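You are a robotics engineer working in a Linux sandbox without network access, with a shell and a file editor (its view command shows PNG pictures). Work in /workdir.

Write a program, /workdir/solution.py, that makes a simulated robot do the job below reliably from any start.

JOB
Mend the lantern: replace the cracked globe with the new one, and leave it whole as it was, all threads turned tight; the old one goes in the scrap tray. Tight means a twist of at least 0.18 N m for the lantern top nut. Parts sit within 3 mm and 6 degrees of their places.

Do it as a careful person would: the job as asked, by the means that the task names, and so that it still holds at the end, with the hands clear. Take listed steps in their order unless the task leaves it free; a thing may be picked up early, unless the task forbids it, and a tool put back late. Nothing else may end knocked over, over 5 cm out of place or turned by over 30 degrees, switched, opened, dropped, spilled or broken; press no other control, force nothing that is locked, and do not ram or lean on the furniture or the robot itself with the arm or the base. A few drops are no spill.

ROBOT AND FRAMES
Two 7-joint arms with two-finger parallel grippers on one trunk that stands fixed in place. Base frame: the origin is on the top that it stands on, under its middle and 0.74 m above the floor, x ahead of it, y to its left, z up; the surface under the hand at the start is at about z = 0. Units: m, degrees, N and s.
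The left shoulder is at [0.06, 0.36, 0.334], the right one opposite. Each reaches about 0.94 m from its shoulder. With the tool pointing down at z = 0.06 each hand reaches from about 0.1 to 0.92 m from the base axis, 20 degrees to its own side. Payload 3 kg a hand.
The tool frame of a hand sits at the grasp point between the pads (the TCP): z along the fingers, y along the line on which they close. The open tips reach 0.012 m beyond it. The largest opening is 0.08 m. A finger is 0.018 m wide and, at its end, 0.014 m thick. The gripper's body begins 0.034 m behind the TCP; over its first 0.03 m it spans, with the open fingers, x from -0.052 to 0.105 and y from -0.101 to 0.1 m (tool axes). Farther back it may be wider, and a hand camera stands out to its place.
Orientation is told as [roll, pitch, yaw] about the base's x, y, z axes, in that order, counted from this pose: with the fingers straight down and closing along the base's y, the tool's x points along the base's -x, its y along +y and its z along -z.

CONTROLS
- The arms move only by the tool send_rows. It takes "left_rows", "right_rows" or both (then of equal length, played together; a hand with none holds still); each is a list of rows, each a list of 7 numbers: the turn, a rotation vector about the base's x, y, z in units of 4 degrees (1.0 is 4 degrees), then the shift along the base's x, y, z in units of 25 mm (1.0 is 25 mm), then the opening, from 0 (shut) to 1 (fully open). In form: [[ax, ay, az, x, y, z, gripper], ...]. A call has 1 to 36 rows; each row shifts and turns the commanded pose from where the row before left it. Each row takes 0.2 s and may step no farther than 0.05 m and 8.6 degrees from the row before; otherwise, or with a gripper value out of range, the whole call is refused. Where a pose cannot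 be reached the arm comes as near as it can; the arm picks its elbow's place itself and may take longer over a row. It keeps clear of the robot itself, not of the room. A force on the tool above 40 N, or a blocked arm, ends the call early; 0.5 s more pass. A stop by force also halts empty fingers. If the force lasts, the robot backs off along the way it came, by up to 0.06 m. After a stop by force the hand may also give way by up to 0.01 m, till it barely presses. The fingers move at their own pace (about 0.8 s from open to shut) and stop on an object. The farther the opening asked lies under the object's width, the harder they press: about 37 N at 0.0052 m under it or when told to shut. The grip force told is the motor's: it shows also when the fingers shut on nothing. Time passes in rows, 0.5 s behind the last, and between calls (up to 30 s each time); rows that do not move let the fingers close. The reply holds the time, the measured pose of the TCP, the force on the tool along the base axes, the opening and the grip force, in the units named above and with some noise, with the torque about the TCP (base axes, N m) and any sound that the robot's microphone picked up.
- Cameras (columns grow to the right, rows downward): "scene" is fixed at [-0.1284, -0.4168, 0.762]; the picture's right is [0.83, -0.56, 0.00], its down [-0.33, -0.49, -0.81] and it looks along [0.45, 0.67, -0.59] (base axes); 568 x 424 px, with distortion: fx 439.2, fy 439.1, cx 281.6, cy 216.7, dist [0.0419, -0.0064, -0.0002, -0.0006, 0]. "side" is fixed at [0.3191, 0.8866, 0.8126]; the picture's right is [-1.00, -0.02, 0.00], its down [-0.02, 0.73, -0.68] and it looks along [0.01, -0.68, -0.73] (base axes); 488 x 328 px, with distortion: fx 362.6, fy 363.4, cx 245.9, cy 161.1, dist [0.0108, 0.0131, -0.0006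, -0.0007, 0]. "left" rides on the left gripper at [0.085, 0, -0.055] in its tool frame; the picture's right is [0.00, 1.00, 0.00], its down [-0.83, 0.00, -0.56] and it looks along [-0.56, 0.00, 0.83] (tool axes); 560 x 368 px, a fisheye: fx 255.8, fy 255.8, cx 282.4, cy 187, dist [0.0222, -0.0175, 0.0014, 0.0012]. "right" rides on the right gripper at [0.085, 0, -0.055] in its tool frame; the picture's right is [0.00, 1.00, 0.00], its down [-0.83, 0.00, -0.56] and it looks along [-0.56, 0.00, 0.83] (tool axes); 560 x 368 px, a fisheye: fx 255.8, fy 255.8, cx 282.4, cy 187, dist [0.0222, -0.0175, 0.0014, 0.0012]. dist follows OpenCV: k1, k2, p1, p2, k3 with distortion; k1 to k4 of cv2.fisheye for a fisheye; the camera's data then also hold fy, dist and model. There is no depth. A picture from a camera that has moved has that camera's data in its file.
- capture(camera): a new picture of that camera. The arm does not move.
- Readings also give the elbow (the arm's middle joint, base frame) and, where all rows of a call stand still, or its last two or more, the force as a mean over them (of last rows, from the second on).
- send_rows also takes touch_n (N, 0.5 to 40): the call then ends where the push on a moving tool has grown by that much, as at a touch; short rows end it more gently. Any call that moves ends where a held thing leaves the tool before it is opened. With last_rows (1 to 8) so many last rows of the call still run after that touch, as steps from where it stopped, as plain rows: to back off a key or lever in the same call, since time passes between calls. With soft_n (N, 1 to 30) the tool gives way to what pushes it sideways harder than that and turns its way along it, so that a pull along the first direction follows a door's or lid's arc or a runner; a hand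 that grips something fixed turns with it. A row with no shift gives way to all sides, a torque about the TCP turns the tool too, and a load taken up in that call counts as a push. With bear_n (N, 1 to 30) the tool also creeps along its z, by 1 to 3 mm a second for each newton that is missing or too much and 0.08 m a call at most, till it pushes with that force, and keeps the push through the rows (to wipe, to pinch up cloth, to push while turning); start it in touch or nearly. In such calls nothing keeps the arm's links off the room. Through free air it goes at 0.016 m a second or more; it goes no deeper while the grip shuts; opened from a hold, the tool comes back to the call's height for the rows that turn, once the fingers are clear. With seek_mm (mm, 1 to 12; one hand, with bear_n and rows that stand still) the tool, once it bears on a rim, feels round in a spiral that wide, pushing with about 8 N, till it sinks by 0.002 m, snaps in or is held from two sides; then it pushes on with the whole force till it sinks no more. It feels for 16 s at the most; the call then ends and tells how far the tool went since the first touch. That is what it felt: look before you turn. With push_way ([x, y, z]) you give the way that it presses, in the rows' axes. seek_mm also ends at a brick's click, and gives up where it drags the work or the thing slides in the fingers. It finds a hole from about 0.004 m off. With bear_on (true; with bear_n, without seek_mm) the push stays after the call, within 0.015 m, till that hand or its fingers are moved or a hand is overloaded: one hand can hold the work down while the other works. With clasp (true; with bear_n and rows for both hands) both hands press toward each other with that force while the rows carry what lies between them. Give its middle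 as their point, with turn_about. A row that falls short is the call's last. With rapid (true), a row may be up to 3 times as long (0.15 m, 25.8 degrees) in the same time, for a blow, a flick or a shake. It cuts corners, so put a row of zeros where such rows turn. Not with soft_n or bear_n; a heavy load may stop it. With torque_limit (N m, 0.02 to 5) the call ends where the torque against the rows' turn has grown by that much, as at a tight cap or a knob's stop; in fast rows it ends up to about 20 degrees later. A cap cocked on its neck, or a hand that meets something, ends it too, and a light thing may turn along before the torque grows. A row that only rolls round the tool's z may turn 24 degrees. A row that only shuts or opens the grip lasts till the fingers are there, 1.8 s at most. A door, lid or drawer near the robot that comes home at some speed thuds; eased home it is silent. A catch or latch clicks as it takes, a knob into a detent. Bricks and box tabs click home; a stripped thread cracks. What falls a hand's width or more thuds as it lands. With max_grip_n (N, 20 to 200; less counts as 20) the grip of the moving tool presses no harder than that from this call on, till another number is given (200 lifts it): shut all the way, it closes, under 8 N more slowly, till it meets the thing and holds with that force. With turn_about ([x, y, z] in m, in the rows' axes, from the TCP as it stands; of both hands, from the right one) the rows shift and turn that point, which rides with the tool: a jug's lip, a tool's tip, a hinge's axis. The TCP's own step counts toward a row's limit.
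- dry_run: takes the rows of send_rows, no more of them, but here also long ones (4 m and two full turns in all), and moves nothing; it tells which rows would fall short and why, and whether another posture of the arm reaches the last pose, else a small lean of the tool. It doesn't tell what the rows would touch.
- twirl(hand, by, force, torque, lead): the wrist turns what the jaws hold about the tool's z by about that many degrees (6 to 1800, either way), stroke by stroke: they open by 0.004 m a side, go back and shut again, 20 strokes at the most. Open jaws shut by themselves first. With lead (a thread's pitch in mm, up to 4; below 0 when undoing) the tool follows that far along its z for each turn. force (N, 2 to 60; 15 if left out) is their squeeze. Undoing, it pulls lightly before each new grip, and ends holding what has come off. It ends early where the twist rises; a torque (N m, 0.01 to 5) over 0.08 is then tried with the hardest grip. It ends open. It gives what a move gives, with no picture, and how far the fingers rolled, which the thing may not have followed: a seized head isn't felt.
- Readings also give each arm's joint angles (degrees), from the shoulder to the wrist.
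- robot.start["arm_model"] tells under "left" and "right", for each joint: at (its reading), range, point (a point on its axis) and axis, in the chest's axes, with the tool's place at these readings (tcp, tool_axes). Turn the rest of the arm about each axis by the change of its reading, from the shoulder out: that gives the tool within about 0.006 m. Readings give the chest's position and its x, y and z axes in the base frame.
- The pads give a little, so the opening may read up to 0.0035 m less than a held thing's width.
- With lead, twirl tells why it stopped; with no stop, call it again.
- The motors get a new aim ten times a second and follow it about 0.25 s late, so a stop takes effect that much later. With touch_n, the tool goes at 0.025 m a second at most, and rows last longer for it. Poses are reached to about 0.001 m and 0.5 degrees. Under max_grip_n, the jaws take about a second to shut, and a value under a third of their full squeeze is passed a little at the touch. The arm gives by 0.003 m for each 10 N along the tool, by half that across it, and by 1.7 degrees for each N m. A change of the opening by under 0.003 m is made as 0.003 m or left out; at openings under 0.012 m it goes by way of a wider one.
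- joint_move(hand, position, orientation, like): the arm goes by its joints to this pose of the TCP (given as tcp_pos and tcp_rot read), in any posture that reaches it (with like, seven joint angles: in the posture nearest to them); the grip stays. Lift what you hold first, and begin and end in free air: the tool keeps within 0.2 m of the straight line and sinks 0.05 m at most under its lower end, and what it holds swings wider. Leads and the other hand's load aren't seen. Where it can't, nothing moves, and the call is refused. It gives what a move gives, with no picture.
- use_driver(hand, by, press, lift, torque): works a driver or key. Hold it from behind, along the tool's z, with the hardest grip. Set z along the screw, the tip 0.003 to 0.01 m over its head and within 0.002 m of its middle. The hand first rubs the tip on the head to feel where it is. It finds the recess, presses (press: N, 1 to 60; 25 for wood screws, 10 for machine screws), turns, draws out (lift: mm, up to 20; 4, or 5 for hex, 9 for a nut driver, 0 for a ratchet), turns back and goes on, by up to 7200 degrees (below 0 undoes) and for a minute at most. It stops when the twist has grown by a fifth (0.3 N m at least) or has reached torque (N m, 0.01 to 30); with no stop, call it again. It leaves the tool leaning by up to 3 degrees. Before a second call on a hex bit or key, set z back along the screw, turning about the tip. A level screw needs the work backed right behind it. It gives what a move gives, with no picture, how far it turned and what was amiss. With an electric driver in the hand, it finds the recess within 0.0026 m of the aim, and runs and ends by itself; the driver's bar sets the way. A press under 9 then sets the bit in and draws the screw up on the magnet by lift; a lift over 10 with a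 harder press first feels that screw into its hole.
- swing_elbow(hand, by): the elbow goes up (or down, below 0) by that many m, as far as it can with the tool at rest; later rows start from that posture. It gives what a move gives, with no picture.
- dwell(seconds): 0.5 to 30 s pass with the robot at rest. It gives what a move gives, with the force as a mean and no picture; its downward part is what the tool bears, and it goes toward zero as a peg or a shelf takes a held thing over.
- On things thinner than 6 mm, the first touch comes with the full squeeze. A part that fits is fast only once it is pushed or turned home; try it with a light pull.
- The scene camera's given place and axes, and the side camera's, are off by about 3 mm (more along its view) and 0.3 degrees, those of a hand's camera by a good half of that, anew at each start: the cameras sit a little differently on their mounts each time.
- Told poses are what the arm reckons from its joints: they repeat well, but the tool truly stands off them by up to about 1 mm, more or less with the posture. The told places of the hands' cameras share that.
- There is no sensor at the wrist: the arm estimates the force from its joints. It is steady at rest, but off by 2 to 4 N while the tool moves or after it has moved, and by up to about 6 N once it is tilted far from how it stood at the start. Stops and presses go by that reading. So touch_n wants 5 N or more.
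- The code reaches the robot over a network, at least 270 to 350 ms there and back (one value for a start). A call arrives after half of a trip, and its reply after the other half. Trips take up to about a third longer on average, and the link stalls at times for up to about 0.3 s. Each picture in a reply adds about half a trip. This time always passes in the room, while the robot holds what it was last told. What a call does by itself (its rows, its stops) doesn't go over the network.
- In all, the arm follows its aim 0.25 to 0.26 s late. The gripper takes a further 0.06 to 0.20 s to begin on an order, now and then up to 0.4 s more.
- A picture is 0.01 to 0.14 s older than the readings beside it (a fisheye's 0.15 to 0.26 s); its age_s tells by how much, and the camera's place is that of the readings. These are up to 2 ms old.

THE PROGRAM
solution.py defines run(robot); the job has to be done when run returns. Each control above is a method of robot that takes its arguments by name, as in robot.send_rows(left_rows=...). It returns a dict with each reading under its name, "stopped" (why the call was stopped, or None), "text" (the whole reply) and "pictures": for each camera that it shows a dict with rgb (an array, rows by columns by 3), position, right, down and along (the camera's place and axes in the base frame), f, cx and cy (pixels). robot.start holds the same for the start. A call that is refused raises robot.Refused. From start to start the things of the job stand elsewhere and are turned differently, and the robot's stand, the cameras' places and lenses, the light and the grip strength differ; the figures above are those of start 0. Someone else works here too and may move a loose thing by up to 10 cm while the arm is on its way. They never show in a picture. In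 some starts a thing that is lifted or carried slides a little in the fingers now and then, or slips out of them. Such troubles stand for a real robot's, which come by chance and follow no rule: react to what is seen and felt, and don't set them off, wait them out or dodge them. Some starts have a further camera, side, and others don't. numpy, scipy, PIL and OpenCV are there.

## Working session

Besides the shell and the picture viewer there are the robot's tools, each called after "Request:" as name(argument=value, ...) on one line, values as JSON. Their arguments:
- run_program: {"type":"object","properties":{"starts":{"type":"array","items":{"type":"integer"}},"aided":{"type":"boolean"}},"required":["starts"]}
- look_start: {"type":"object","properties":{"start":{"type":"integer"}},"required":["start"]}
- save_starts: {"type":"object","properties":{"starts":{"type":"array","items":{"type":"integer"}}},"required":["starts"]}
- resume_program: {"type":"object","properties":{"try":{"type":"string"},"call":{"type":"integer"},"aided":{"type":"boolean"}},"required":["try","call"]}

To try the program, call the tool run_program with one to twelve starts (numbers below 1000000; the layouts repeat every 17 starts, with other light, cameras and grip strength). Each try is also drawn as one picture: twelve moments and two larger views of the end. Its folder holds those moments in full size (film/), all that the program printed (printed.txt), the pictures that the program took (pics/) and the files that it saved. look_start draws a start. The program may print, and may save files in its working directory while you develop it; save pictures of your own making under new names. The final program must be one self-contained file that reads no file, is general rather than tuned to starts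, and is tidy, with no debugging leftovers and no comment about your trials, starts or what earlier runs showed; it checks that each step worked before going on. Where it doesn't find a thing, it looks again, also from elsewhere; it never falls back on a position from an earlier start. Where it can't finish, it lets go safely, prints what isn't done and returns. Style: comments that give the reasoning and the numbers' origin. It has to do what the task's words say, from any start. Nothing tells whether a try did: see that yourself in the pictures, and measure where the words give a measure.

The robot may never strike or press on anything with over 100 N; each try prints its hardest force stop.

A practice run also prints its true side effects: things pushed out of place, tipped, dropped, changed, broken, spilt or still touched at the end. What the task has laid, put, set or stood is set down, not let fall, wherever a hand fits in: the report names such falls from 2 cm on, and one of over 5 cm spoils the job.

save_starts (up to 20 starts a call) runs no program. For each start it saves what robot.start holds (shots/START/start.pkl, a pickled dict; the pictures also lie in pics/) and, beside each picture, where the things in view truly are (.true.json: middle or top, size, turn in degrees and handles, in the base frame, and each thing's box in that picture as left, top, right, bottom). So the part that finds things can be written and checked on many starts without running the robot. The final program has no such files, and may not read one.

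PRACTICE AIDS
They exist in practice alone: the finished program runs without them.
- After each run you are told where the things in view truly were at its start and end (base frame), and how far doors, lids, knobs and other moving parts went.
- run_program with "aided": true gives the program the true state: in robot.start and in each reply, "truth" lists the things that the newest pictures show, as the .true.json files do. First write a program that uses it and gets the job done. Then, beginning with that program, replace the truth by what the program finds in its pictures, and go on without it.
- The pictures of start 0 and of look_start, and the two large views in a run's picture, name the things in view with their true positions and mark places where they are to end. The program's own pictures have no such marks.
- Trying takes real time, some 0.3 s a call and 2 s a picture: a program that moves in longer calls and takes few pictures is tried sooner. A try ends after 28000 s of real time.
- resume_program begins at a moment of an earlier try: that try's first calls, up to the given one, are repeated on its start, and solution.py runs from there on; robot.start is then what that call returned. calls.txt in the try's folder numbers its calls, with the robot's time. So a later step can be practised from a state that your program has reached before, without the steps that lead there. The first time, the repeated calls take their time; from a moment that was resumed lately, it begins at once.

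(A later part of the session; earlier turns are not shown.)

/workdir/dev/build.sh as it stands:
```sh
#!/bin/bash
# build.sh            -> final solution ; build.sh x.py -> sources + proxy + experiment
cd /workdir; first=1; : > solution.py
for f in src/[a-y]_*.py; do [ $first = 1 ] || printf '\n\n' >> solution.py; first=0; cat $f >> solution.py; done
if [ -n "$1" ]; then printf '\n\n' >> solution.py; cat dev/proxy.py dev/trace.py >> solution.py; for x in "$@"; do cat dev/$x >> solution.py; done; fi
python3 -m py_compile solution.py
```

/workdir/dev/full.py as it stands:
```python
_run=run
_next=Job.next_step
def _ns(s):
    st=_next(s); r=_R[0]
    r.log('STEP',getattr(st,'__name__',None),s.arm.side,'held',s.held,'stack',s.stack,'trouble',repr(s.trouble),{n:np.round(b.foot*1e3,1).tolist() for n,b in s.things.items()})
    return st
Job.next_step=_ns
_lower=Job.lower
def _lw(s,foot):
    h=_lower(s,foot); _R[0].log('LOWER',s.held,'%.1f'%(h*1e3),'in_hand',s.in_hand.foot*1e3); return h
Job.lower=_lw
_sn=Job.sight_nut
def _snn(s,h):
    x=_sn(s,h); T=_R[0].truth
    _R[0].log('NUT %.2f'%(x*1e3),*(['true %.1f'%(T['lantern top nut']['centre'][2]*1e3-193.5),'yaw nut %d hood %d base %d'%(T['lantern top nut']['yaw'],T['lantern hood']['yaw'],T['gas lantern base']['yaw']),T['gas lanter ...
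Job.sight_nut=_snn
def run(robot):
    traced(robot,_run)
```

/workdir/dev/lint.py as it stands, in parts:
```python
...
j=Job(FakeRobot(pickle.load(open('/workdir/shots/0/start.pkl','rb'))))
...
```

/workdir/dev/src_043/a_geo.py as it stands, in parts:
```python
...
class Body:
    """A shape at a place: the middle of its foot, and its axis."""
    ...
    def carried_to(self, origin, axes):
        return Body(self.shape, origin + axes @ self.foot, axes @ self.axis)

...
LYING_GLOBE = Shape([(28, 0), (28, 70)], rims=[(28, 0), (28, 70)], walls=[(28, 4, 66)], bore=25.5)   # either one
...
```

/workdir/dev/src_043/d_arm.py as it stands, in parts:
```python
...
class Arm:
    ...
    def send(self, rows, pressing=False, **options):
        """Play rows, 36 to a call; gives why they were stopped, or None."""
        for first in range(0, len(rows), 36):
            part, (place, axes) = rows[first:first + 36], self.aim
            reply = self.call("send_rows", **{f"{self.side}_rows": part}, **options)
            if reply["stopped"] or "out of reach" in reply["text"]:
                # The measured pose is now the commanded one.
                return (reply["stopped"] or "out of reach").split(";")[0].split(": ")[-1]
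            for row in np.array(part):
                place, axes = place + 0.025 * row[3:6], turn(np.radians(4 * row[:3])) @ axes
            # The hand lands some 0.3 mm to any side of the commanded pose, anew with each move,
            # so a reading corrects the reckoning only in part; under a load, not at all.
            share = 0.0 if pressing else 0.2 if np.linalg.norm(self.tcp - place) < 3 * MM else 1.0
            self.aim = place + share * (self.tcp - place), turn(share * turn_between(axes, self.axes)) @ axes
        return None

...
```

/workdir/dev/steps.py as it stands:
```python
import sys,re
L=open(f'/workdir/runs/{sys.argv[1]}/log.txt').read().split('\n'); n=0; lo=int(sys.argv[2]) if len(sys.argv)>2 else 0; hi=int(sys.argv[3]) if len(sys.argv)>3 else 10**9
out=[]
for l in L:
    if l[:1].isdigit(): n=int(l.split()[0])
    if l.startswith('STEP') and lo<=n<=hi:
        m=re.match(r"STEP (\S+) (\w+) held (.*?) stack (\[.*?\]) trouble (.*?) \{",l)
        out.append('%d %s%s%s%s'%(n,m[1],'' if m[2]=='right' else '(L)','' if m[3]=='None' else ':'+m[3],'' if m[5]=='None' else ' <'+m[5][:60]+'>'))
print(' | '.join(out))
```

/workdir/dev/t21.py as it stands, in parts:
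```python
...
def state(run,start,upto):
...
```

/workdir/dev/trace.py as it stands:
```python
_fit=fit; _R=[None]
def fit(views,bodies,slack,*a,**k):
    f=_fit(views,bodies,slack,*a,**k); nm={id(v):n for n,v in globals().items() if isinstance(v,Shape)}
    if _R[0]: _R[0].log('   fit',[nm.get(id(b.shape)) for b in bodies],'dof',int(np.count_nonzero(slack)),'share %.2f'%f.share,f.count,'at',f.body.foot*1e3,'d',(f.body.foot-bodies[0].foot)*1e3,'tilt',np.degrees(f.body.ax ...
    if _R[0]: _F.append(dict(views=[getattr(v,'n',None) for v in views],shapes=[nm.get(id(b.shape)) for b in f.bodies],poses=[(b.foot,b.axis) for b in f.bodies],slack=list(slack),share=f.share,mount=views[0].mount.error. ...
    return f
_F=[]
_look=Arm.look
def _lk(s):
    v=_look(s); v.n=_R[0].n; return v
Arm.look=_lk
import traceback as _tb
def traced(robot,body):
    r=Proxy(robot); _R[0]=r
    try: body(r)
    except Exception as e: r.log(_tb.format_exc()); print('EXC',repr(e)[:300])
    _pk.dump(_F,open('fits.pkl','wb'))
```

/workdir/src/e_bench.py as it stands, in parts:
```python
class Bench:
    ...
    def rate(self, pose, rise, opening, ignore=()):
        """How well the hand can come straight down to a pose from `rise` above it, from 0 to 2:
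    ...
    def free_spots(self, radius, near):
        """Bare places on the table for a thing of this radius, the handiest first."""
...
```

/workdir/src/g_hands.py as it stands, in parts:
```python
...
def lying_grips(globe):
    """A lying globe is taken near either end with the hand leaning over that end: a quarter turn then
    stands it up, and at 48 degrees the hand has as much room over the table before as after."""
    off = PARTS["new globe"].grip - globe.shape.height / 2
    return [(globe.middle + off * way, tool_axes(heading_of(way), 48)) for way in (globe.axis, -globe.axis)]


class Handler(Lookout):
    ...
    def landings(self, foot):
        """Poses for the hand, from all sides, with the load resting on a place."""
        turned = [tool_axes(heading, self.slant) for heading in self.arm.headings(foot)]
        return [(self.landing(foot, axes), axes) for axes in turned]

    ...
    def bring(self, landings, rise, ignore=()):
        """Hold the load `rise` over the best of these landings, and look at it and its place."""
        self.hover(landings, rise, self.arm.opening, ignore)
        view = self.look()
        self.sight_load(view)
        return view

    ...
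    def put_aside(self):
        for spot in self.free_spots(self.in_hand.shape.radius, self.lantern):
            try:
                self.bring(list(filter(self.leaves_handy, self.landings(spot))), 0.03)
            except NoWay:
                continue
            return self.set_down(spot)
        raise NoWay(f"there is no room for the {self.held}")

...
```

```bash
cd /workdir; python3 - <<'EOF'
p='src/g_hands.py'; s=open(p).read()
s=s.replace('''            try:
                self.bring(list(filter(self.leaves_handy, self.landings(spot))), 0.03)
            except NoWay:
''','''            landings = list(filter(self.leaves_handy, self.landings(spot)))
            if not landings:
                continue
            try:
                self.bring(landings, 0.03)
            except NoWay:
''')
open(p,'w').write(s)
EOF
python3 dev/lint.py
cat > dev/t61.py <<'EOF'
# where may a globe that is held by its ends be laid so that the proper grip is possible?
exec(open('/workdir/dev/t21.py').read().split("if __name__")[0])
import sys,time
def one(a):
    run,n=a; start=int(run.split('start')[1]); j=state(run,start,n); out=[]
    j.things.pop('new globe',None)
    j.held='new globe'; j.in_hand=Body(LYING_GLOBE,[0,-0.035,0.026],[0,1,0]); j.held_width=0.0695
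    j.arm.readings[j.arm.side+'_grip_width']=0.0695
    t=time.time()
    for spot in j.free_spots(0.028,j.lantern):
        L=j.landings(spot); W=np.array([j.rate(p,0.03,0.0695) for p in L]); P=np.array([max(j.rate(g,0.05,0.08) for g in lying_grips(j.in_hand.carried_to(*p))) for p in L])
        out.append('%s %d/%d/%d/%d'%(spot[:2].round(2),(W>0).sum(),((W>0)&(P>0)).sum(),((W>0)&(P>1)).sum(),((W>0)&(P>1.5)).sum()))
    return run,n,j.arm.side,out,time.time()-t
if __name__=='__main__':
    from multiprocessing import Pool
    jobs=[('044_start1032',464),('044_start1032',786)]
    by={}
    for r in sorted(glob.glob('/workdir/runs/03[467]_start2*/log.txt')): r=r.split('/')[-2]; by[int(r.split('start')[1])%17]=r
    for k in sorted(by):
        n=0
        for l in open(f'/workdir/runs/{by[k]}/log.txt'):
            if l[:1].isdigit(): n=int(l.split()[0])
            if l.startswith('STEP seat') and 'held new globe' in l: jobs.append((by[k],n)); break
    with Pool(2) as p:
        for run,n,side,out,t in p.imap(one,jobs): print(run,n,side,'%.0fs'%t,' '.join(out[:7]),flush=True)
EOF
nproc; timeout 550 python3 dev/t61.py
```

```text
2
044_start1032 464 right 4s [0.38 0.22] 19/2/2/0 [ 0.42 -0.08] 19/6/6/0 [ 0.32 -0.  ] 19/2/2/0 [ 0.44 -0.26] 19/16/14/0 [0.36 0.28] 19/4/4/0 [0.36 0.16] 19/4/2/0 [ 0.46 -0.04] 19/8/8/0
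044_start1032 786 left 4s [0.38 0.22] 19/6/4/0 [ 0.42 -0.08] 19/3/3/0 [ 0.32 -0.  ] 19/0/0/0 [0.36 0.28] 0/0/0/0 [0.36 0.34] 0/0/0/0 [ 0.46 -0.04] 19/12/12/0 [0.42 0.18] 17/2/0/0
037_start238 430 right 2s [ 0.44 -0.01] 19/5/5/0 [ 0.44 -0.11] 19/7/7/0 [0.4  0.03] 19/4/4/0 [ 0.4  -0.15] 19/7/3/0 [ 0.36 -0.21] 19/0/0/0 [0.2  0.11] 0/0/0/0 [0.42 0.09] 18/5/5/0
037_start239 403 right 3s [ 0.44 -0.24] 19/12/10/0 [ 0.48 -0.28] 19/14/13/0 [ 0.4  -0.28] 19/9/9/0 [0.42 0.1 ] 0/0/0/0 [ 0.44 -0.32] 19/16/13/0 [ 0.52 -0.24] 19/7/7/0 [ 0.38 -0.34] 19/12/10/0
037_start240 438 right 4s [ 0.49 -0.18] 19/2/2/0 [0.35 0.08] 19/0/0/0 [ 0.41 -0.38] 19/12/10/0 [ 0.39 -0.28] 19/15/11/0 [0.35 0.14] 0/0/0/0 [ 0.37 -0.34] 0/0/0/0 [ 0.59 -0.24] 19/6/6/0
037_start241 341 right 5s [ 0.41 -0.18] 19/7/7/0 [ 0.37 -0.22] 19/9/9/0 [0.21 0.1 ] 19/0/0/0 [ 0.45 -0.22] 19/12/10/0 [ 0.41 -0.26] 19/16/13/0 [0.49 0.08] 15/2/2/0 [0.23 0.16] 19/0/0/0
037_start242 499 right 3s [ 0.43 -0.19] 19/2/2/0 [ 0.41 -0.09] 19/4/4/0 [ 0.37 -0.33] 0/0/0/0 [ 0.19 -0.01] 0/0/0/0 [0.39 0.07] 10/0/0/0 [ 0.31 -0.01] 17/0/0/0 [ 0.55 -0.23] 19/2/2/0
037_start243 411 left 3s [0.57 0.39] 19/15/15/0 [0.55 0.45] 19/14/14/0 [0.63 0.35] 19/6/6/0 [0.49 0.49] 19/14/14/0 [ 0.43 -0.05] 19/10/10/0 [0.67 0.31] 19/4/4/0 [ 0.39 -0.09] 19/15/15/0
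037_start244 447 right 4s [ 0.46 -0.22] 19/4/4/0 [ 0.44 -0.  ] 19/2/2/0 [ 0.48 -0.1 ] 19/0/0/0 [ 0.42 -0.26] 19/9/9/0 [0.36 0.14] 19/2/2/0 [0.34 0.2 ] 19/2/2/0 [ 0.46 -0.3 ] 19/16/14/0
036_start228 396 right 4s [ 0.45 -0.17] 19/5/3/0 [ 0.37 -0.33] 0/0/0/0 [ 0.55 -0.19] 19/1/1/0 [ 0.39 -0.27] 19/10/4/0 [0.19 0.01] 0/0/0/0 [ 0.39 -0.39] 19/11/8/0 [0.27 0.23] 19/0/0/0
036_start229 461 right 4s [ 0.55 -0.23] 19/15/15/0 [ 0.51 -0.27] 19/15/15/0 [ 0.51 -0.19] 19/16/16/0 [ 0.47 -0.11] 19/7/7/0 [ 0.47 -0.33] 19/14/14/0 [ 0.59 -0.19] 19/8/8/0 [0.37 0.25] 19/0/0/0
036_start230 408 right 4s [ 0.45 -0.42] 19/18/16/0 [ 0.49 -0.38] 19/12/12/0 [ 0.41 -0.18] 19/6/6/0 [ 0.39 -0.42] 19/17/17/0 [ 0.57 -0.24] 19/10/10/0 [ 0.55 -0.38] 19/11/11/0 [0.39 0.  ] 19/0/0/0
036_start231 384 right 3s [ 0.44 -0.07] 19/3/3/0 [ 0.38 -0.21] 19/8/6/0 [ 0.36 -0.27] 0/0/0/0 [ 0.54 -0.09] 19/2/2/0 [0.18 0.09] 0/0/0/0 [ 0.36 -0.33] 0/0/0/0 [ 0.42 -0.25] 19/10/5/0
036_start232 403 right 5s [ 0.38 -0.23] 19/2/2/0 [0.24 0.11] 0/0/0/0 [0.2  0.15] 0/0/0/0 [ 0.42 -0.27] 19/10/7/0 [ 0.6  -0.17] 19/1/1/0 [ 0.34 -0.27] 0/0/0/0 [0.2  0.07] 0/0/0/0
036_start233 553 right 4s [ 0.39 -0.04] 19/6/6/0 [ 0.47 -0.22] 19/13/13/0 [0.37 0.14] 19/2/2/0 [ 0.53 -0.22] 19/8/8/0 [ 0.43 -0.26] 19/16/16/0 [ 0.43 -0.  ] 19/7/7/0 [0.37 0.2 ] 19/0/0/0
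037_start234 425 right 4s [ 0.52 -0.31] 19/12/12/0 [ 0.48 -0.35] 19/14/13/0 [ 0.48 -0.41] 19/14/13/0 [ 0.52 -0.25] 19/10/10/0 [ 0.54 -0.37] 19/12/12/0 [ 0.46 -0.29] 19/19/19/0 [ 0.42 -0.37] 19/19/19/0
037_start235 477 right 4s [ 0.23 -0.02] 19/7/4/0 [ 0.27 -0.06] 19/3/3/0 [ 0.39 -0.2 ] 19/8/6/0 [ 0.39 -0.3 ] 19/8/6/0 [0.19 0.02] 0/0/0/0 [0.27 0.02] 15/3/3/0 [ 0.17 -0.04] 18/5/5/0
037_start236 402 right 3s [0.41 0.22] 19/5/5/0 [0.43 0.14] 19/6/6/0 [0.43 0.08] 19/4/4/0 [ 0.45 -0.1 ] 19/3/3/0 [ 0.49 -0.24] 19/7/7/0 [ 0.45 -0.42] 19/18/13/0 [0.37 0.26] 19/4/4/0
037_start237 346 right 2s [ 0.49 -0.29] 19/11/11/0 [ 0.45 -0.11] 19/3/3/0 [ 0.45 -0.33] 19/12/12/0 [ 0.47 -0.23] 19/6/6/0 [ 0.41 -0.37] 19/10/10/0 [0.45 0.05] 19/0/0/0 [ 0.55 -0.27] 19/8/8/0
```

```bash
cd /workdir; dev/build.sh full.py
```

```text
(no output)
```

Request:
run_program(starts=[1032,1015,1017,1031], aided=true)

```text
start 1032: the program ran to its end; ended at 1367 s after 916 calls; force stops 0; side effects: none; picture: runs/045_start1032/film.png
truly, at the start (base frame, m): gas lantern base middle [0.193, 0.136, 0.099], turned -149.0 degrees; new globe middle [0.486, 0.175, 0.028], turned -11.0 degrees; vent ring middle [0.194, 0.136, 0.152], turned -150.0 degrees; lantern hood middle [0.193, 0.136, 0.175], turned -149.0 degrees; lantern top nut middle [0.193, 0.136, 0.193], turned -149.0 degrees; cracked globe middle [0.194, 0.136, 0.112], turned -150.0 degrees; scrap tray top [0.27, -0.16, 0.004], turned -90.0 degrees; leaflet middle [0.605, 0.242, 0.133], turned -81.0 degrees
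truly, at the end (base frame, m): gas lantern base middle [0.203, 0.159, 0.099], turned -152.0 degrees; new globe middle [0.203, 0.159, 0.112], turned -7.0 degrees; vent ring middle [0.203, 0.159, 0.151], turned 110.0 degrees; lantern hood middle [0.203, 0.159, 0.174], turned -145.0 degrees; lantern top nut middle [0.203, 0.159, 0.193], turned 85.0 degrees; cracked globe middle [0.277, -0.159, 0.039], turned -152.0 degrees; scrap tray top [0.27, -0.16, 0.004], turned -90.0 degrees; scrap tray middle [0.27, -0.16, 0.015], turned -90.0 degrees
The nut is tight: it stood a twist of 0.30 and then of 0.42 N m.
Done: the lantern is whole with the new globe, and the old globe is in the tray.

start 1015: the program ran to its end; ended at 1315 s after 853 calls; force stops 0; side effects: none; picture: runs/045_start1015/film.png
truly, at the start (base frame, m): gas lantern base middle [0.194, 0.135, 0.099], turned -149.0 degrees; new globe middle [0.486, 0.175, 0.028], turned -11.0 degrees; vent ring middle [0.194, 0.135, 0.152], turned -150.0 degrees; lantern hood middle [0.194, 0.135, 0.175], turned -149.0 degrees; lantern top nut middle [0.194, 0.135, 0.193], turned -149.0 degrees; cracked globe middle [0.194, 0.135, 0.112], turned -150.0 degrees; scrap tray top [0.27, -0.16, 0.004], turned -90.0 degrees; leaflet middle [0.605, 0.242, 0.133], turned -81.0 degrees
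truly, at the end (base frame, m): gas lantern base middle [0.195, 0.138, 0.099], turned -150.0 degrees; new globe middle [0.194, 0.137, 0.112], turned 31.0 degrees; vent ring middle [0.195, 0.138, 0.151], turned -152.0 degrees; lantern hood middle [0.195, 0.138, 0.174], turned -159.0 degrees; lantern top nut middle [0.195, 0.138, 0.193], turned 165.0 degrees; cracked globe middle [0.272, -0.163, 0.039], turned -133.0 degrees; scrap tray top [0.27, -0.16, 0.004], turned -90.0 degrees; scrap tray middle [0.27, -0.16, 0.015], turned -90.0 degrees
The nut is tight: it stood a twist of 0.27 and then of 0.38 N m.
Done: the lantern is whole with the new globe, and the old globe is in the tray.

start 1017: the program ran to its end; ended at 1521 s after 989 calls; force stops 0; side effects: none; picture: runs/045_start1017/film.png
truly, at the start (base frame, m): gas lantern base middle [0.236, 0.13, 0.099], turned -114.0 degrees; new globe middle [0.267, 0.216, 0.035], turned -122.0 degrees; vent ring middle [0.236, 0.13, 0.152], turned -114.0 degrees; lantern hood middle [0.236, 0.13, 0.174], turned -114.0 degrees; lantern top nut middle [0.236, 0.13, 0.193], turned -114.0 degrees; cracked globe middle [0.236, 0.13, 0.112], turned -114.0 degrees; scrap tray top [0.22, -0.21, 0.004], turned -90.0 degrees; leaflet middle [0.516, 0.277, 0.133], turned -98.0 degrees
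truly, at the end (base frame, m): gas lantern base middle [0.231, 0.135, 0.099], turned -118.0 degrees; new globe middle [0.23, 0.136, 0.112], turned -128.0 degrees; lantern hood middle [0.231, 0.136, 0.174], turned -97.0 degrees; lantern top nut middle [0.231, 0.135, 0.193], turned -167.0 degrees; cracked globe middle [0.222, -0.21, 0.039], turned -79.0 degrees; scrap tray top [0.22, -0.21, 0.004], turned -90.0 degrees; leaflet middle [0.516, 0.277, 0.133], turned -98.0 degrees
Trying again: the ring is not where it was.
Trying again: the hood slipped out of the fingers.
Trying again: the nut slipped out of the fingers.
The nut is tight: it stood a twist of 0.30 and then of 0.48 N m.
Done: the lantern is whole with the new globe, and the old globe is in the tray.

start 1031: the program ran to its end; ended at 1214 s after 801 calls; force stops 0; side effects: none; picture: runs/045_start1031/film.png
truly, at the start (base frame, m): gas lantern base middle [0.376, 0.183, 0.099], turned -49.0 degrees; new globe middle [0.415, 0.283, 0.035], turned -75.0 degrees; lantern hood middle [0.376, 0.183, 0.174], turned -49.0 degrees; lantern top nut middle [0.376, 0.183, 0.193], turned -49.0 degrees; cracked globe middle [0.376, 0.183, 0.112], turned -49.0 degrees; scrap tray top [0.32, -0.06, 0.004], turned -90.0 degrees; scrap tray middle [0.32, -0.06, 0.015], turned -90.0 degrees; leaflet middle [0.623, 0.269, 0.133], turned -85.0 degrees; potted parsley middle [0.68, -0.377, 0.121], turned -69.0 degrees
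truly, at the end (base frame, m): gas lantern base middle [0.373, 0.2, 0.099], turned -71.0 degrees; new globe middle [0.374, 0.2, 0.112], turned -68.0 degrees; lantern hood middle [0.373, 0.2, 0.174], turned 95.0 degrees; lantern top nut middle [0.373, 0.2, 0.193], turned -42.0 degrees; cracked globe middle [0.322, -0.06, 0.039], turned -134.0 degrees; scrap tray top [0.32, -0.06, 0.004], turned -90.0 degrees; leaflet middle [0.623, 0.269, 0.133], turned -85.0 degrees; scrap tray middle [0.32, -0.06, 0.015], turned -90.0 degrees
Trying again: the hand was stopped: the held thing left the tool.
Trying again: the base is not where it was.
The nut is tight: it stood a twist of 0.32 and then of 0.30 N m.
Done: the lantern is whole with the new globe, and the old globe is in the tray.
```

```bash
cd /workdir; for r in 045_start1032 045_start1015 045_start1017 045_start1031; do python3 dev/steps.py $r | fold -w 220; echo; done; grep "^NUT" runs/045_start1031/log.txt | cut -c1-120; echo; grep "^NUT" runs/045_start1032/log.txt | cut -c1-120
```

```text
0 survey(L) | 26 calibrate | 67 find_new_globe | 67 take_nut_off | 293 put_aside:nut | 314 pick | 325 put_aside:hood | 343 pick | 355 put_aside:ring | 371 pick | 382 scrap:old globe | 397 pick | 426 put_aside:new globe |
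 438 pick | 450 put_aside:new globe | 461 pick | 472 seat:new globe | 495 pick | 506 seat:ring | 524 pick | 535 seat:hood | 560 pick | 573 seat:nut | 595 tighten | 902 inspect | 916 None

0 survey(L) | 26 calibrate | 64 find_new_globe | 83 take_nut_off | 330 put_aside:nut | 346 pick | 357 put_aside:hood | 374 pick | 385 put_aside:ring | 400 pick | 411 scrap:old globe | 426 pick | 458 put_aside:new globe |
 470 pick | 483 put_aside:new globe | 496 pick | 507 seat:new globe | 522 pick | 533 seat:ring | 548 pick | 559 seat:hood | 573 pick | 584 seat:nut | 602 tighten | 838 inspect | 853 None

0 survey(L) | 25 calibrate | 61 find_new_globe | 61 take_nut_off | 297 put_aside:nut | 312 pick | 323 put_aside:hood | 339 pick | 350 put_aside:ring | 367 pick | 378 scrap:old globe | 393 pick | 405 seat:new globe | 417 
pick | 423 back_off <Unfinished('the ring is not where it was')> | 426 search | 452 pick | 464 seat:ring | 479 pick | 490 back_off <Unfinished('the hood slipped out of the fingers')> | 493 search | 517 pick | 529 seat:ho
od | 540 pick | 551 seat:nut | 554 back_off <Unfinished('the nut slipped out of the fingers')> | 557 search | 576 pick | 588 seat:nut | 606 tighten | 975 inspect | 989 None

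0 survey(L) | 24 calibrate | 63 find_new_globe | 63 take_nut_off | 266 put_aside:nut | 281 pick | 292 put_aside:hood | 303 pick | 314 put_aside:ring | 331 pick | 342 scrap:old globe | 359 pick | 371 seat:new globe | 384 
pick | 395 seat:ring | 413 pick | 424 seat:hood | 435 pick | 446 seat:nut | 468 tighten | 707 back_off <Unfinished('the hand was stopped: the held thing left the to> | 710 tighten | 715 back_off <Unfinished('the base is 
not where it was')> | 718 search | 737 tighten | 789 inspect | 801 None

NUT 0.15 true -0.5 yaw nut -49 hood -49 base -49 [0.376, 0.183]
NUT 0.14 true 0.5 yaw nut 16 hood -49 base -49 [0.377, 0.182]
NUT 0.75 true 0.5 yaw nut -99 hood -49 base -49 [0.377, 0.183]
NUT 1.38 true 1.5 yaw nut 145 hood -49 base -49 [0.377, 0.183]
NUT 1.93 true 2.5 yaw nut 36 hood -49 base -49 [0.377, 0.183]
NUT 2.80 true 2.5 yaw nut -74 hood -49 base -49 [0.378, 0.183]
NUT 3.39 true 3.5 yaw nut 178 hood -49 base -49 [0.378, 0.183]
NUT 4.07 true 4.5 yaw nut 67 hood -49 base -49 [0.378, 0.183]
NUT 5.02 true 4.5 yaw nut -37 hood -48 base -49 [0.378, 0.183]
NUT 5.70 true 5.5 yaw nut -146 hood -48 base -48 [0.378, 0.183]
NUT 6.21 true 5.5 yaw nut 105 hood -48 base -48 [0.378, 0.183]
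NUT 6.34 true 5.5 yaw nut -8 hood -48 base -48 [0.378, 0.183]
NUT 6.65 true 5.5 yaw nut -8 hood 117 base -48 [0.378, 0.183]
NUT 5.77 true 5.5 yaw nut 79 hood 117 base -48 [0.378, 0.183]
NUT 4.87 true 4.5 yaw nut 170 hood 116 base -49 [0.378, 0.183]
NUT 4.01 true 3.5 yaw nut -101 hood 117 base -49 [0.379, 0.184]
NUT 3.49 true 2.5 yaw nut -11 hood 116 base -49 [0.379, 0.184]
NUT 2.36 true 2.5 yaw nut 79 hood 116 base -49 [0.379, 0.184]
NUT 1.56 true 1.5 yaw nut -174 hood 115 base -51 [0.379, 0.185]
NUT 0.45 true 0.5 yaw nut -76 hood 115 base -51 [0.38, 0.186]
NUT -0.17 true 0.5 yaw nut 11 hood 114 base -51 [0.38, 0.187]
NUT -0.23 true -0.5 yaw nut -40 hood 97 base -69 [0.373, 0.201]
NUT 0.01 true -0.5 yaw nut -41 hood 96 base -70 [0.373, 0.2]
NUT -0.07 true -0.5 yaw nut -42 hood 95 base -71 [0.373, 0.2]

NUT -0.02 true -0.5 yaw nut -149 hood -149 base -149 [0.193, 0.136]
NUT -0.26 true 0.5 yaw nut -77 hood -141 base -142 [0.197, 0.139]
NUT 0.94 true 0.5 yaw nut 167 hood -140 base -141 [0.198, 0.139]
NUT 1.49 true 1.5 yaw nut 57 hood -140 base -141 [0.199, 0.139]
NUT 2.26 true 2.5 yaw nut -52 hood -139 base -140 [0.2, 0.139]
NUT 2.76 true 2.5 yaw nut -160 hood -138 base -139 [0.2, 0.14]
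NUT 3.53 true 3.5 yaw nut 93 hood -137 base -138 [0.201, 0.14]
NUT 4.25 true 4.5 yaw nut -16 hood -137 base -138 [0.202, 0.14]
NUT 4.78 true 4.5 yaw nut -124 hood -137 base -138 [0.202, 0.14]
NUT 5.42 true 5.5 yaw nut 129 hood -136 base -137 [0.203, 0.14]
NUT 5.52 true 5.5 yaw nut 21 hood -136 base -137 [0.204, 0.141]
NUT 5.52 true 5.5 yaw nut -88 hood -135 base -136 [0.205, 0.141]
NUT 5.19 true 5.5 yaw nut 122 hood -131 base -136 [0.205, 0.141]
NUT 3.94 true 5.5 yaw nut -156 hood -133 base -138 [0.204, 0.143]
NUT 3.91 true 4.5 yaw nut -60 hood -132 base -140 [0.203, 0.145]
NUT 2.15 true 3.5 yaw nut 22 hood -135 base -142 [0.203, 0.147]
NUT 1.71 true 2.5 yaw nut 114 hood -135 base -144 [0.202, 0.148]
NUT 0.16 true 2.5 yaw nut -157 hood -139 base -145 [0.202, 0.151]
NUT -0.31 true 1.5 yaw nut -54 hood -140 base -146 [0.203, 0.154]
NUT -0.17 true 0.5 yaw nut 38 hood -140 base -147 [0.203, 0.156]
NUT -0.81 true 0.5 yaw nut 132 hood -141 base -148 [0.204, 0.159]
NUT -0.82 true -0.5 yaw nut 91 hood -144 base -150 [0.203, 0.16]
NUT -0.86 true -0.5 yaw nut 85 hood -145 base -152 [0.203, 0.159]
```

View /workdir/runs/045_start1032/film.png

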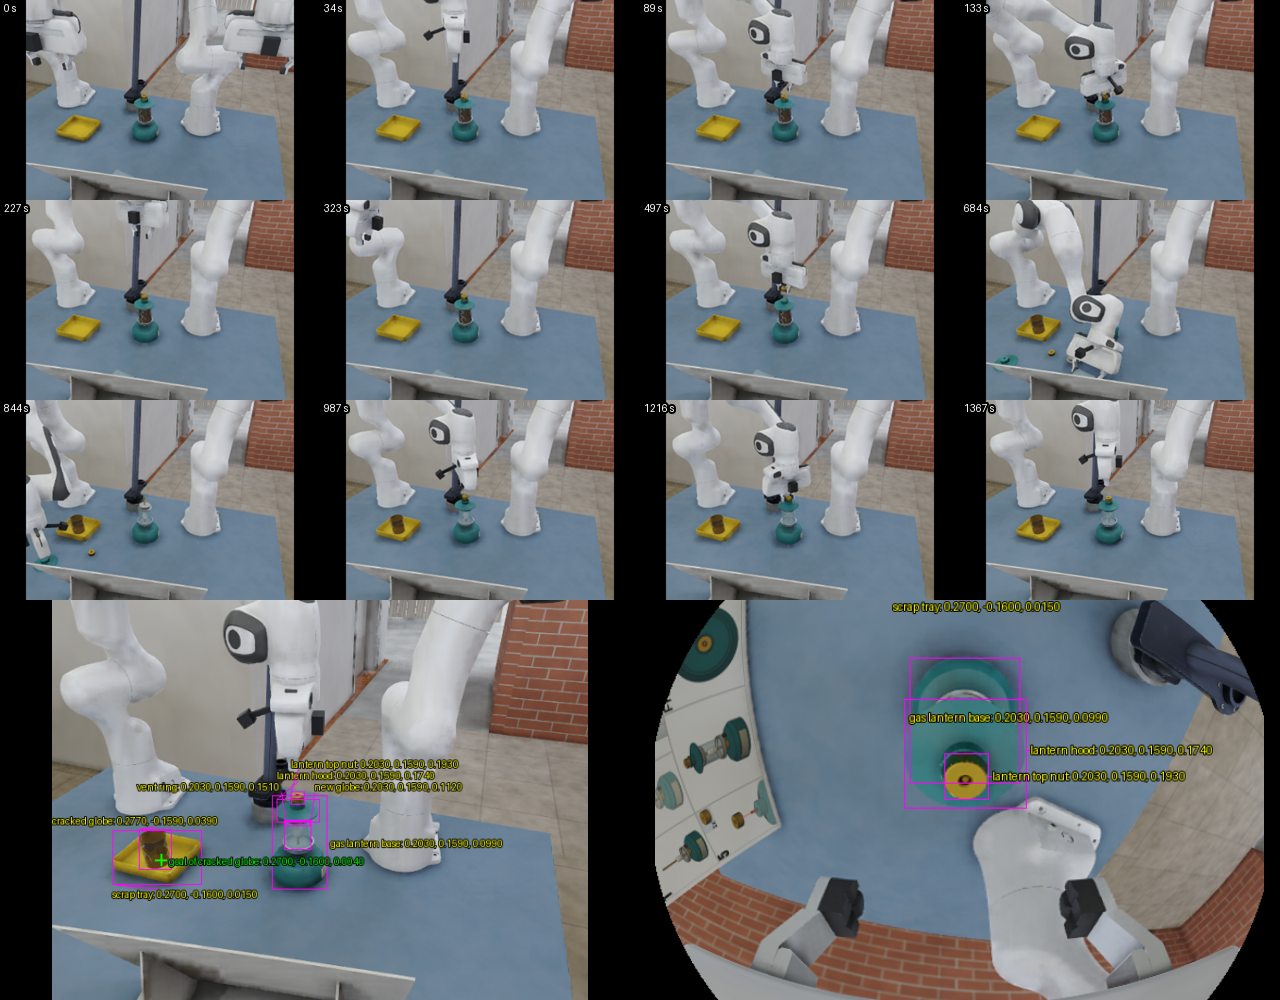

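```bash
cd /workdir; awk '/^(6[5-9][0-9]|70[0-9]|71[0-5]) /' runs/045_start1031/log.txt | cut -c1-260 | sed 's/send_rows/sr/'
```

```text
650 t1023.9 sr r 1  [0.3804, 0.1864, 0.2069] [-0.3, -0.1, 134.8] F [-4.6, -4.6, 15.3] Mz 0.07 w 0.0245 28.1 q [69, 23, -10, 107, 5, 50, -79] 
651 t1025.0 sr r 1  [0.3804, 0.1865, 0.2069] [-0.3, -0.1, 127.8] F [-3.5, -3.8, 14.6] Mz 0.09 w 0.0245 28.1 q [72, 23, -13, 107, 7, 50, -72] 
652 t1026.0 sr r 1  [0.3803, 0.1865, 0.2069] [-0.2, 0.1, 120.7] F [-3.5, -4.6, 15.7] Mz 0.01 w 0.0241 27.6 q [73, 23, -14, 107, 7, 50, -65] 
653 t1027.1 sr r 1  [0.3802, 0.1865, 0.2068] [-0.3, -0.1, 113.7] F [-3.0, -5.0, 15.9] Mz 0.1 w 0.0241 27.7 q [73, 23, -15, 107, 7, 50, -59] 
654 t1028.1 sr r 1  [0.38, 0.1868, 0.2068] [-0.3, -0.2, 106.9] F [-3.7, -3.6, 15.5] Mz 0.0 w 0.0241 27.4 q [74, 23, -16, 107, 8, 50, -52] 
655 t1029.2 sr r 1  [0.3799, 0.1868, 0.2068] [-0.3, -0.3, 99.8] F [-2.7, -2.3, 15.2] Mz -0.14 w 0.0241 27.1 q [75, 23, -16, 107, 8, 50, -46] 
656 t1030.2 sr r 1  [0.38, 0.1868, 0.2067] [-0.2, -0.3, 92.8] F [-2.7, -2.3, 15.8] Mz -0.03 w 0.0241 27.2 q [76, 23, -17, 107, 9, 50, -39] 
657 t1031.3 sr r 1  [0.3799, 0.1869, 0.2067] [-0.2, -0.4, 85.8] F [-3.8, -1.6, 14.5] Mz -0.05 w 0.0241 27.2 q [76, 23, -18, 107, 9, 50, -32] 
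658 t1032.3 sr r 1  [0.38, 0.1869, 0.2067] [-0.2, -0.3, 78.8] F [-4.2, -2.2, 14.9] Mz -0.11 w 0.0241 26.9 q [79, 24, -21, 107, 11, 51, -26] 
659 t1033.4 sr r 1  [0.38, 0.187, 0.2067] [-0.1, -0.3, 71.8] F [-3.4, -1.8, 15.7] Mz 0.17 w 0.0241 26.7 q [80, 24, -22, 107, 11, 51, -19] 
660 t1034.4 sr r 1  [0.38, 0.187, 0.2067] [-0.1, -0.3, 64.9] F [-4.1, -1.9, 14.4] Mz -0.04 w 0.0241 27.3 q [80, 24, -23, 107, 12, 51, -13] 
661 t1035.5 sr r 1  [0.38, 0.187, 0.2067] [-0.1, -0.4, 57.8] F [-2.7, -2.3, 15.4] Mz -0.06 w 0.0241 26.9 q [81, 24, -24, 107, 12, 51, -6] 
662 t1036.5 sr r 1  [0.3799, 0.1871, 0.2067] [0.0, -0.3, 50.8] F [-4.0, -1.6, 14.7] Mz 0.03 w 0.0241 27.1 q [82, 24, -24, 107, 13, 51, 1] 
663 t1037.6 sr r 1  [0.3799, 0.1871, 0.2066] [0.1, -0.1, 43.8] F [-4.6, -2.9, 14.8] Mz 0.06 w 0.0241 27.4 q [83, 25, -25, 107, 13, 51, 7] 
664 t1038.6 sr r 1  [0.3799, 0.1871, 0.2066] [0.0, -0.2, 36.9] F [-4.4, -1.6, 14.9] Mz 0.06 w 0.0241 26.9 q [84, 25, -26, 107, 14, 51, 14] 
665 t1039.7 sr r 1  [0.3801, 0.1872, 0.2066] [0.1, 0.0, 29.7] F [-5.1, -2.8, 16.2] Mz 0.04 w 0.0241 26.5 q [86, 25, -29, 107, 16, 52, 20] 
666 t1040.7 sr r 1  [0.38, 0.1872, 0.2066] [0.1, -0.2, 22.9] F [-4.2, -2.5, 14.5] Mz 0.06 w 0.0241 26.1 q [87, 26, -30, 107, 16, 52, 26] 
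667 t1041.8 sr r 1  [0.3802, 0.1874, 0.2066] [0.0, 0.0, 15.8] F [-4.4, -2.7, 14.8] Mz 0.08 w 0.0241 27.3 q [88, 26, -31, 106, 16, 52, 33] 
668 t1042.8 sr r 1  [0.3801, 0.1872, 0.2065] [0.1, -0.1, 8.9] F [-4.5, -2.2, 15.8] Mz -0.03 w 0.0241 27.1 q [89, 26, -32, 107, 17, 52, 40] 
669 t1043.9 sr r 1  [0.3802, 0.1873, 0.2065] [0.0, 0.0, 1.7] F [-4.6, -3.4, 15.8] Mz 0.09 w 0.0241 26.2 q [89, 26, -33, 106, 18, 52, 47] 
670 t1044.9 sr r 1  [0.3802, 0.1873, 0.2065] [0.1, 0.0, -5.1] F [-4.7, -1.9, 15.7] Mz 0.04 w 0.0241 26.7 q [90, 27, -34, 106, 18, 52, 53] 
671 t1046.0 sr r 1  [0.3802, 0.1872, 0.2065] [0.1, 0.0, -12.3] F [-3.5, -1.6, 15.1] Mz 0.04 w 0.0241 27.5 q [91, 27, -35, 106, 19, 52, 60] 
672 t1047.0 sr r 1  [0.3802, 0.1872, 0.2064] [0.1, 0.1, -19.0] F [-4.5, -2.5, 14.9] Mz -0.1 w 0.0241 26.8 q [92, 27, -36, 106, 20, 52, 66] 
673 t1048.1 sr r 1  [0.3802, 0.1873, 0.2064] [0.1, 0.1, -26.1] F [-4.0, -2.1, 15.7] Mz -0.02 w 0.0241 27.1 q [94, 28, -38, 106, 22, 53, 72] 
674 t1049.5 sr r 3  [0.3802, 0.1872, 0.2065] [0.0, 0.0, -26.1] F [0.0, 4.1, -0.2] Mz -0.01 w 0.0241 27.1 q [94, 28, -38, 106, 21, 53, 72] 
675 t1050.8 sr r 1  [0.3808, 0.1861, 0.2065] [0.0, 0.0, -26.1] F [0.4, 1.5, -0.1] Mz 0.03 w 0.042 0.1 q [94, 28, -38, 106, 21, 53, 72] 
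676 t1052.6 sr r 5  [0.3801, 0.1862, 0.2471] [0.0, 0.0, -26.1] F [0.4, 0.9, -2.2] Mz 0.03 w 0.042 0.0 q [95, 24, -40, 105, 18, 57, 74] 
677 dry every row is in reach
678 t1054.1 sr r 1  [0.3799, 0.1863, 0.249] [0.0, 0.0, -26.1] F [0.6, 1.4, -1.5] Mz -0.04 w 0.042 0.0 q [95, 24, -40, 105, 18, 58, 74] 
679 t1055.5 swing_elbow r 0 {'by': 0.2} [0.3801, 0.1861, 0.2487] [-0.1, 0.0, -26.1] F [0.8, 1.1, -0.9] Mz 0.05 w 0.042 0.1 q [84, 21, -27, 105, 11, 56, 78] right hand out of reach, approached as far as the arm can: row 1
680 dry every row is in reach
681 t1060.3 sr r 18  [0.381, 0.1859, 0.2484] [-0.2, 0.4, 114.5] F [0.3, 1.9, 1.0] Mz -0.06 w 0.042 0.0 q [66, 19, -7, 105, 2, 56, -56] 
682 dry every row is in reach
683 t1064.7 sr r 16  [0.3803, 0.1864, 0.2478] [-0.1, 0.4, -120.5] F [-0.1, 1.0, -0.2] Mz -0.06 w 0.042 0.2 q [50, 19, 10, 106, -4, 55, -177] 
684 capture right {'base': (380, 187, 99, -51, 0), 'new': (381, 187, 112, -49, 0), 'hood': (380, 187, 175, 114, 0), 'nut': (380, 187, 194, 11, 0), 'cra': (322, -60, 39, -134, 0), 'tray': (320, -60, 15, -90, 0)}
685 t1066.3 sr r 1  [0.3815, 0.1868, 0.2477] [-0.1, 0.4, -120.8] F [-0.1, 1.2, -0.6] Mz 0.07 w 0.042 0.0 q [50, 20, 10, 105, -4, 55, -177] 
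686 t1069.0 sr r 9 {'touch_n': 8} [0.3815, 0.1868, 0.206] [-0.1, 0.4, -120.8] F [0.2, 2.2, -0.4] Mz 0.09 w 0.042 0.1 q [50, 23, 10, 107, -5, 50, -176] 
687 t1071.2 sr r 1 {'max_grip_n': 32} [0.3807, 0.1873, 0.2066] [-0.1, 0.4, -120.8] F [-2.2, 2.1, -0.1] Mz 0.08 w 0.0248 24.7 q [50, 23, 10, 107, -5, 50, -176] 
688 t1072.7 sr r 3  [0.3806, 0.1873, 0.2066] [-0.1, 0.7, -120.7] F [-3.7, -2.2, 13.6] Mz -0.02 w 0.0248 24.8 q [52, 22, 8, 108, -4, 50, -177] 
689 t1073.7 sr r 1  [0.3812, 0.1883, 0.2064] [-0.1, 0.5, -127.6] F [-3.9, -1.4, 14.2] Mz 0.1 w 0.0248 25.1 q [53, 23, 7, 107, -4, 50, -170] 
690 t1075.0 sr r 1  [0.3818, 0.1885, 0.2064] [-0.2, 0.5, -134.6] F [-2.6, 2.4, 12.9] Mz 0.04 w 0.0245 25.7 q [54, 23, 6, 107, -3, 50, -164] 
691 t1076.0 sr r 1  [0.3823, 0.1886, 0.2064] [-0.2, 0.3, -141.3] F [-1.5, 2.4, 12.6] Mz 0.14 w 0.0241 25.5 q [55, 23, 5, 107, -3, 50, -158] 
692 t1077.1 sr r 1  [0.3825, 0.1885, 0.2065] [-0.3, 0.5, -148.2] F [0.6, 2.5, 12.5] Mz 0.14 w 0.0241 24.9 q [55, 23, 5, 107, -2, 50, -151] 
693 t1078.1 sr r 1  [0.3827, 0.1883, 0.2065] [-0.3, 0.3, -155.2] F [-0.1, 2.2, 13.6] Mz 0.19 w 0.0241 25.0 q [56, 23, 4, 107, -2, 50, -144] 
694 t1079.2 sr r 1  [0.383, 0.188, 0.2065] [-0.4, 0.5, -161.9] F [0.5, 1.5, 12.6] Mz 0.19 w 0.0241 24.5 q [57, 23, 3, 107, -2, 50, -138] 
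695 t1080.3 sr r 1  [0.3835, 0.1879, 0.2065] [-0.1, 0.4, -169.0] F [1.2, 1.2, 12.4] Mz 0.32 w 0.0241 25.6 q [58, 23, 2, 107, -1, 50, -131] 
696 t1081.4 sr r 1  [0.3842, 0.1872, 0.2064] [-0.4, 0.5, -176.4] F [4.3, 1.3, 11.5] Mz 0.17 w 0.0248 28.3 q [58, 23, 1, 107, -1, 50, -124] 
697 t1082.4 sr r 1  [0.3846, 0.1867, 0.2063] [-0.4, 0.5, 176.7] F [3.8, -1.3, 13.5] Mz 0.21 w 0.0248 28.7 q [59, 23, 0, 107, 0, 50, -117] 
698 t1083.5 sr r 1  [0.3849, 0.1862, 0.2065] [-0.3, 0.0, 169.4] F [2.4, -2.6, 12.7] Mz 0.09 w 0.0248 28.3 q [62, 23, -3, 107, 2, 50, -111] 
699 t1084.5 sr r 1  [0.3848, 0.1857, 0.2066] [-0.4, 0.4, 162.1] F [2.6, -5.1, 14.4] Mz -0.09 w 0.0241 24.8 q [63, 22, -4, 107, 2, 50, -104] 
700 t1085.6 sr r 1  [0.3827, 0.1864, 0.2064] [-0.2, 0.1, 155.7] F [-2.5, -6.0, 14.8] Mz 0.21 w 0.0241 24.5 q [64, 23, -5, 107, 2, 50, -98] 
701 t1086.8 sr r 1  [0.3824, 0.1868, 0.2063] [-0.2, 0.0, 148.8] F [-1.3, -5.2, 14.2] Mz 0.25 w 0.0241 24.9 q [64, 23, -5, 107, 3, 50, -91] 
702 t1087.9 sr r 1  [0.3823, 0.1865, 0.2067] [-0.2, 0.1, 142.0] F [-1.8, -6.0, 14.7] Mz 0.21 w 0.0245 26.9 q [65, 23, -6, 107, 3, 50, -84] 
703 t1088.9 sr r 1  [0.3809, 0.1877, 0.2065] [-0.2, -0.1, 134.8] F [-5.6, -2.3, 15.0] Mz 0.13 w 0.0248 27.8 q [66, 23, -7, 107, 4, 50, -78] 
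704 t1090.0 sr r 1  [0.3808, 0.1872, 0.2065] [-0.2, -0.3, 127.8] F [-2.9, -3.5, 13.5] Mz -0.01 w 0.0245 26.8 q [67, 23, -8, 107, 4, 50, -71] 
705 t1091.2 sr r 1  [0.3819, 0.1862, 0.2066] [-0.2, -0.3, 120.7] F [-4.4, -4.5, 14.3] Mz 0.08 w 0.0234 22.2 q [67, 23, -9, 107, 5, 50, -64] 
706 t1092.9 sr r 1  [0.3797, 0.1882, 0.2068] [-0.1, -0.2, 114.0] F [-5.7, -1.8, 13.2] Mz 0.28 w 0.022 22.9 q [68, 23, -9, 107, 5, 50, -57] 
707 t1094.2 sr r 1  [0.3841, 0.1831, 0.2004] [0.1, -0.1, 106.7] F [0.5, -2.1, 1.4] Mz 0.05 w 0.0 0.6 q [69, 23, -10, 108, 5, 50, -51] stopped in row 1 (right hand): the held thing left the tool; the commanded pose is now the measured one
708 t1095.3 sr r 1  [0.3833, 0.1833, 0.2002] [0.1, 0.1, 106.6] F [0.2, -2.0, 0.7] Mz 0.08 w 0.0 18.9 q [69, 23, -10, 108, 5, 50, -51] 
709 t1097.0 sr r 1  [0.3839, 0.1822, 0.1994] [0.1, 0.1, 106.7] F [1.2, -0.6, 0.2] Mz -0.03 w 0.0161 0.0 q [69, 23, -10, 108, 5, 50, -51] 
710 t1098.6 sr r 4  [0.3828, 0.1851, 0.2322] [0.1, 0.0, 106.7] F [0.2, 0.7, -0.7] Mz -0.12 w 0.0161 0.1 q [69, 21, -10, 106, 4, 54, -50] 
711 dry every row is in reach
712 t1100.7 sr r 1  [0.3824, 0.1848, 0.2483] [0.1, 0.1, 106.7] F [0.3, 2.9, -1.6] Mz -0.05 w 0.042 0.0 q [68, 20, -10, 105, 4, 56, -50] 
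713 dry every row is in reach
714 t1105.3 sr r 17  [0.3814, 0.1882, 0.2482] [0.0, 0.1, -120.7] F [0.5, 1.0, -0.8] Mz -0.1 w 0.042 0.0 q [52, 20, 8, 105, -4, 56, -178] 
715 capture right {'base': (373, 201, 99, -69, 0), 'new': (374, 200, 112, -66, 0), 'hood': (373, 200, 174, 97, 0), 'nut': (373, 201, 193, -40, 0), 'cra': (322, -60, 39, -134, 0), 'tray': (320, -60, 15, -90, 0)}
```

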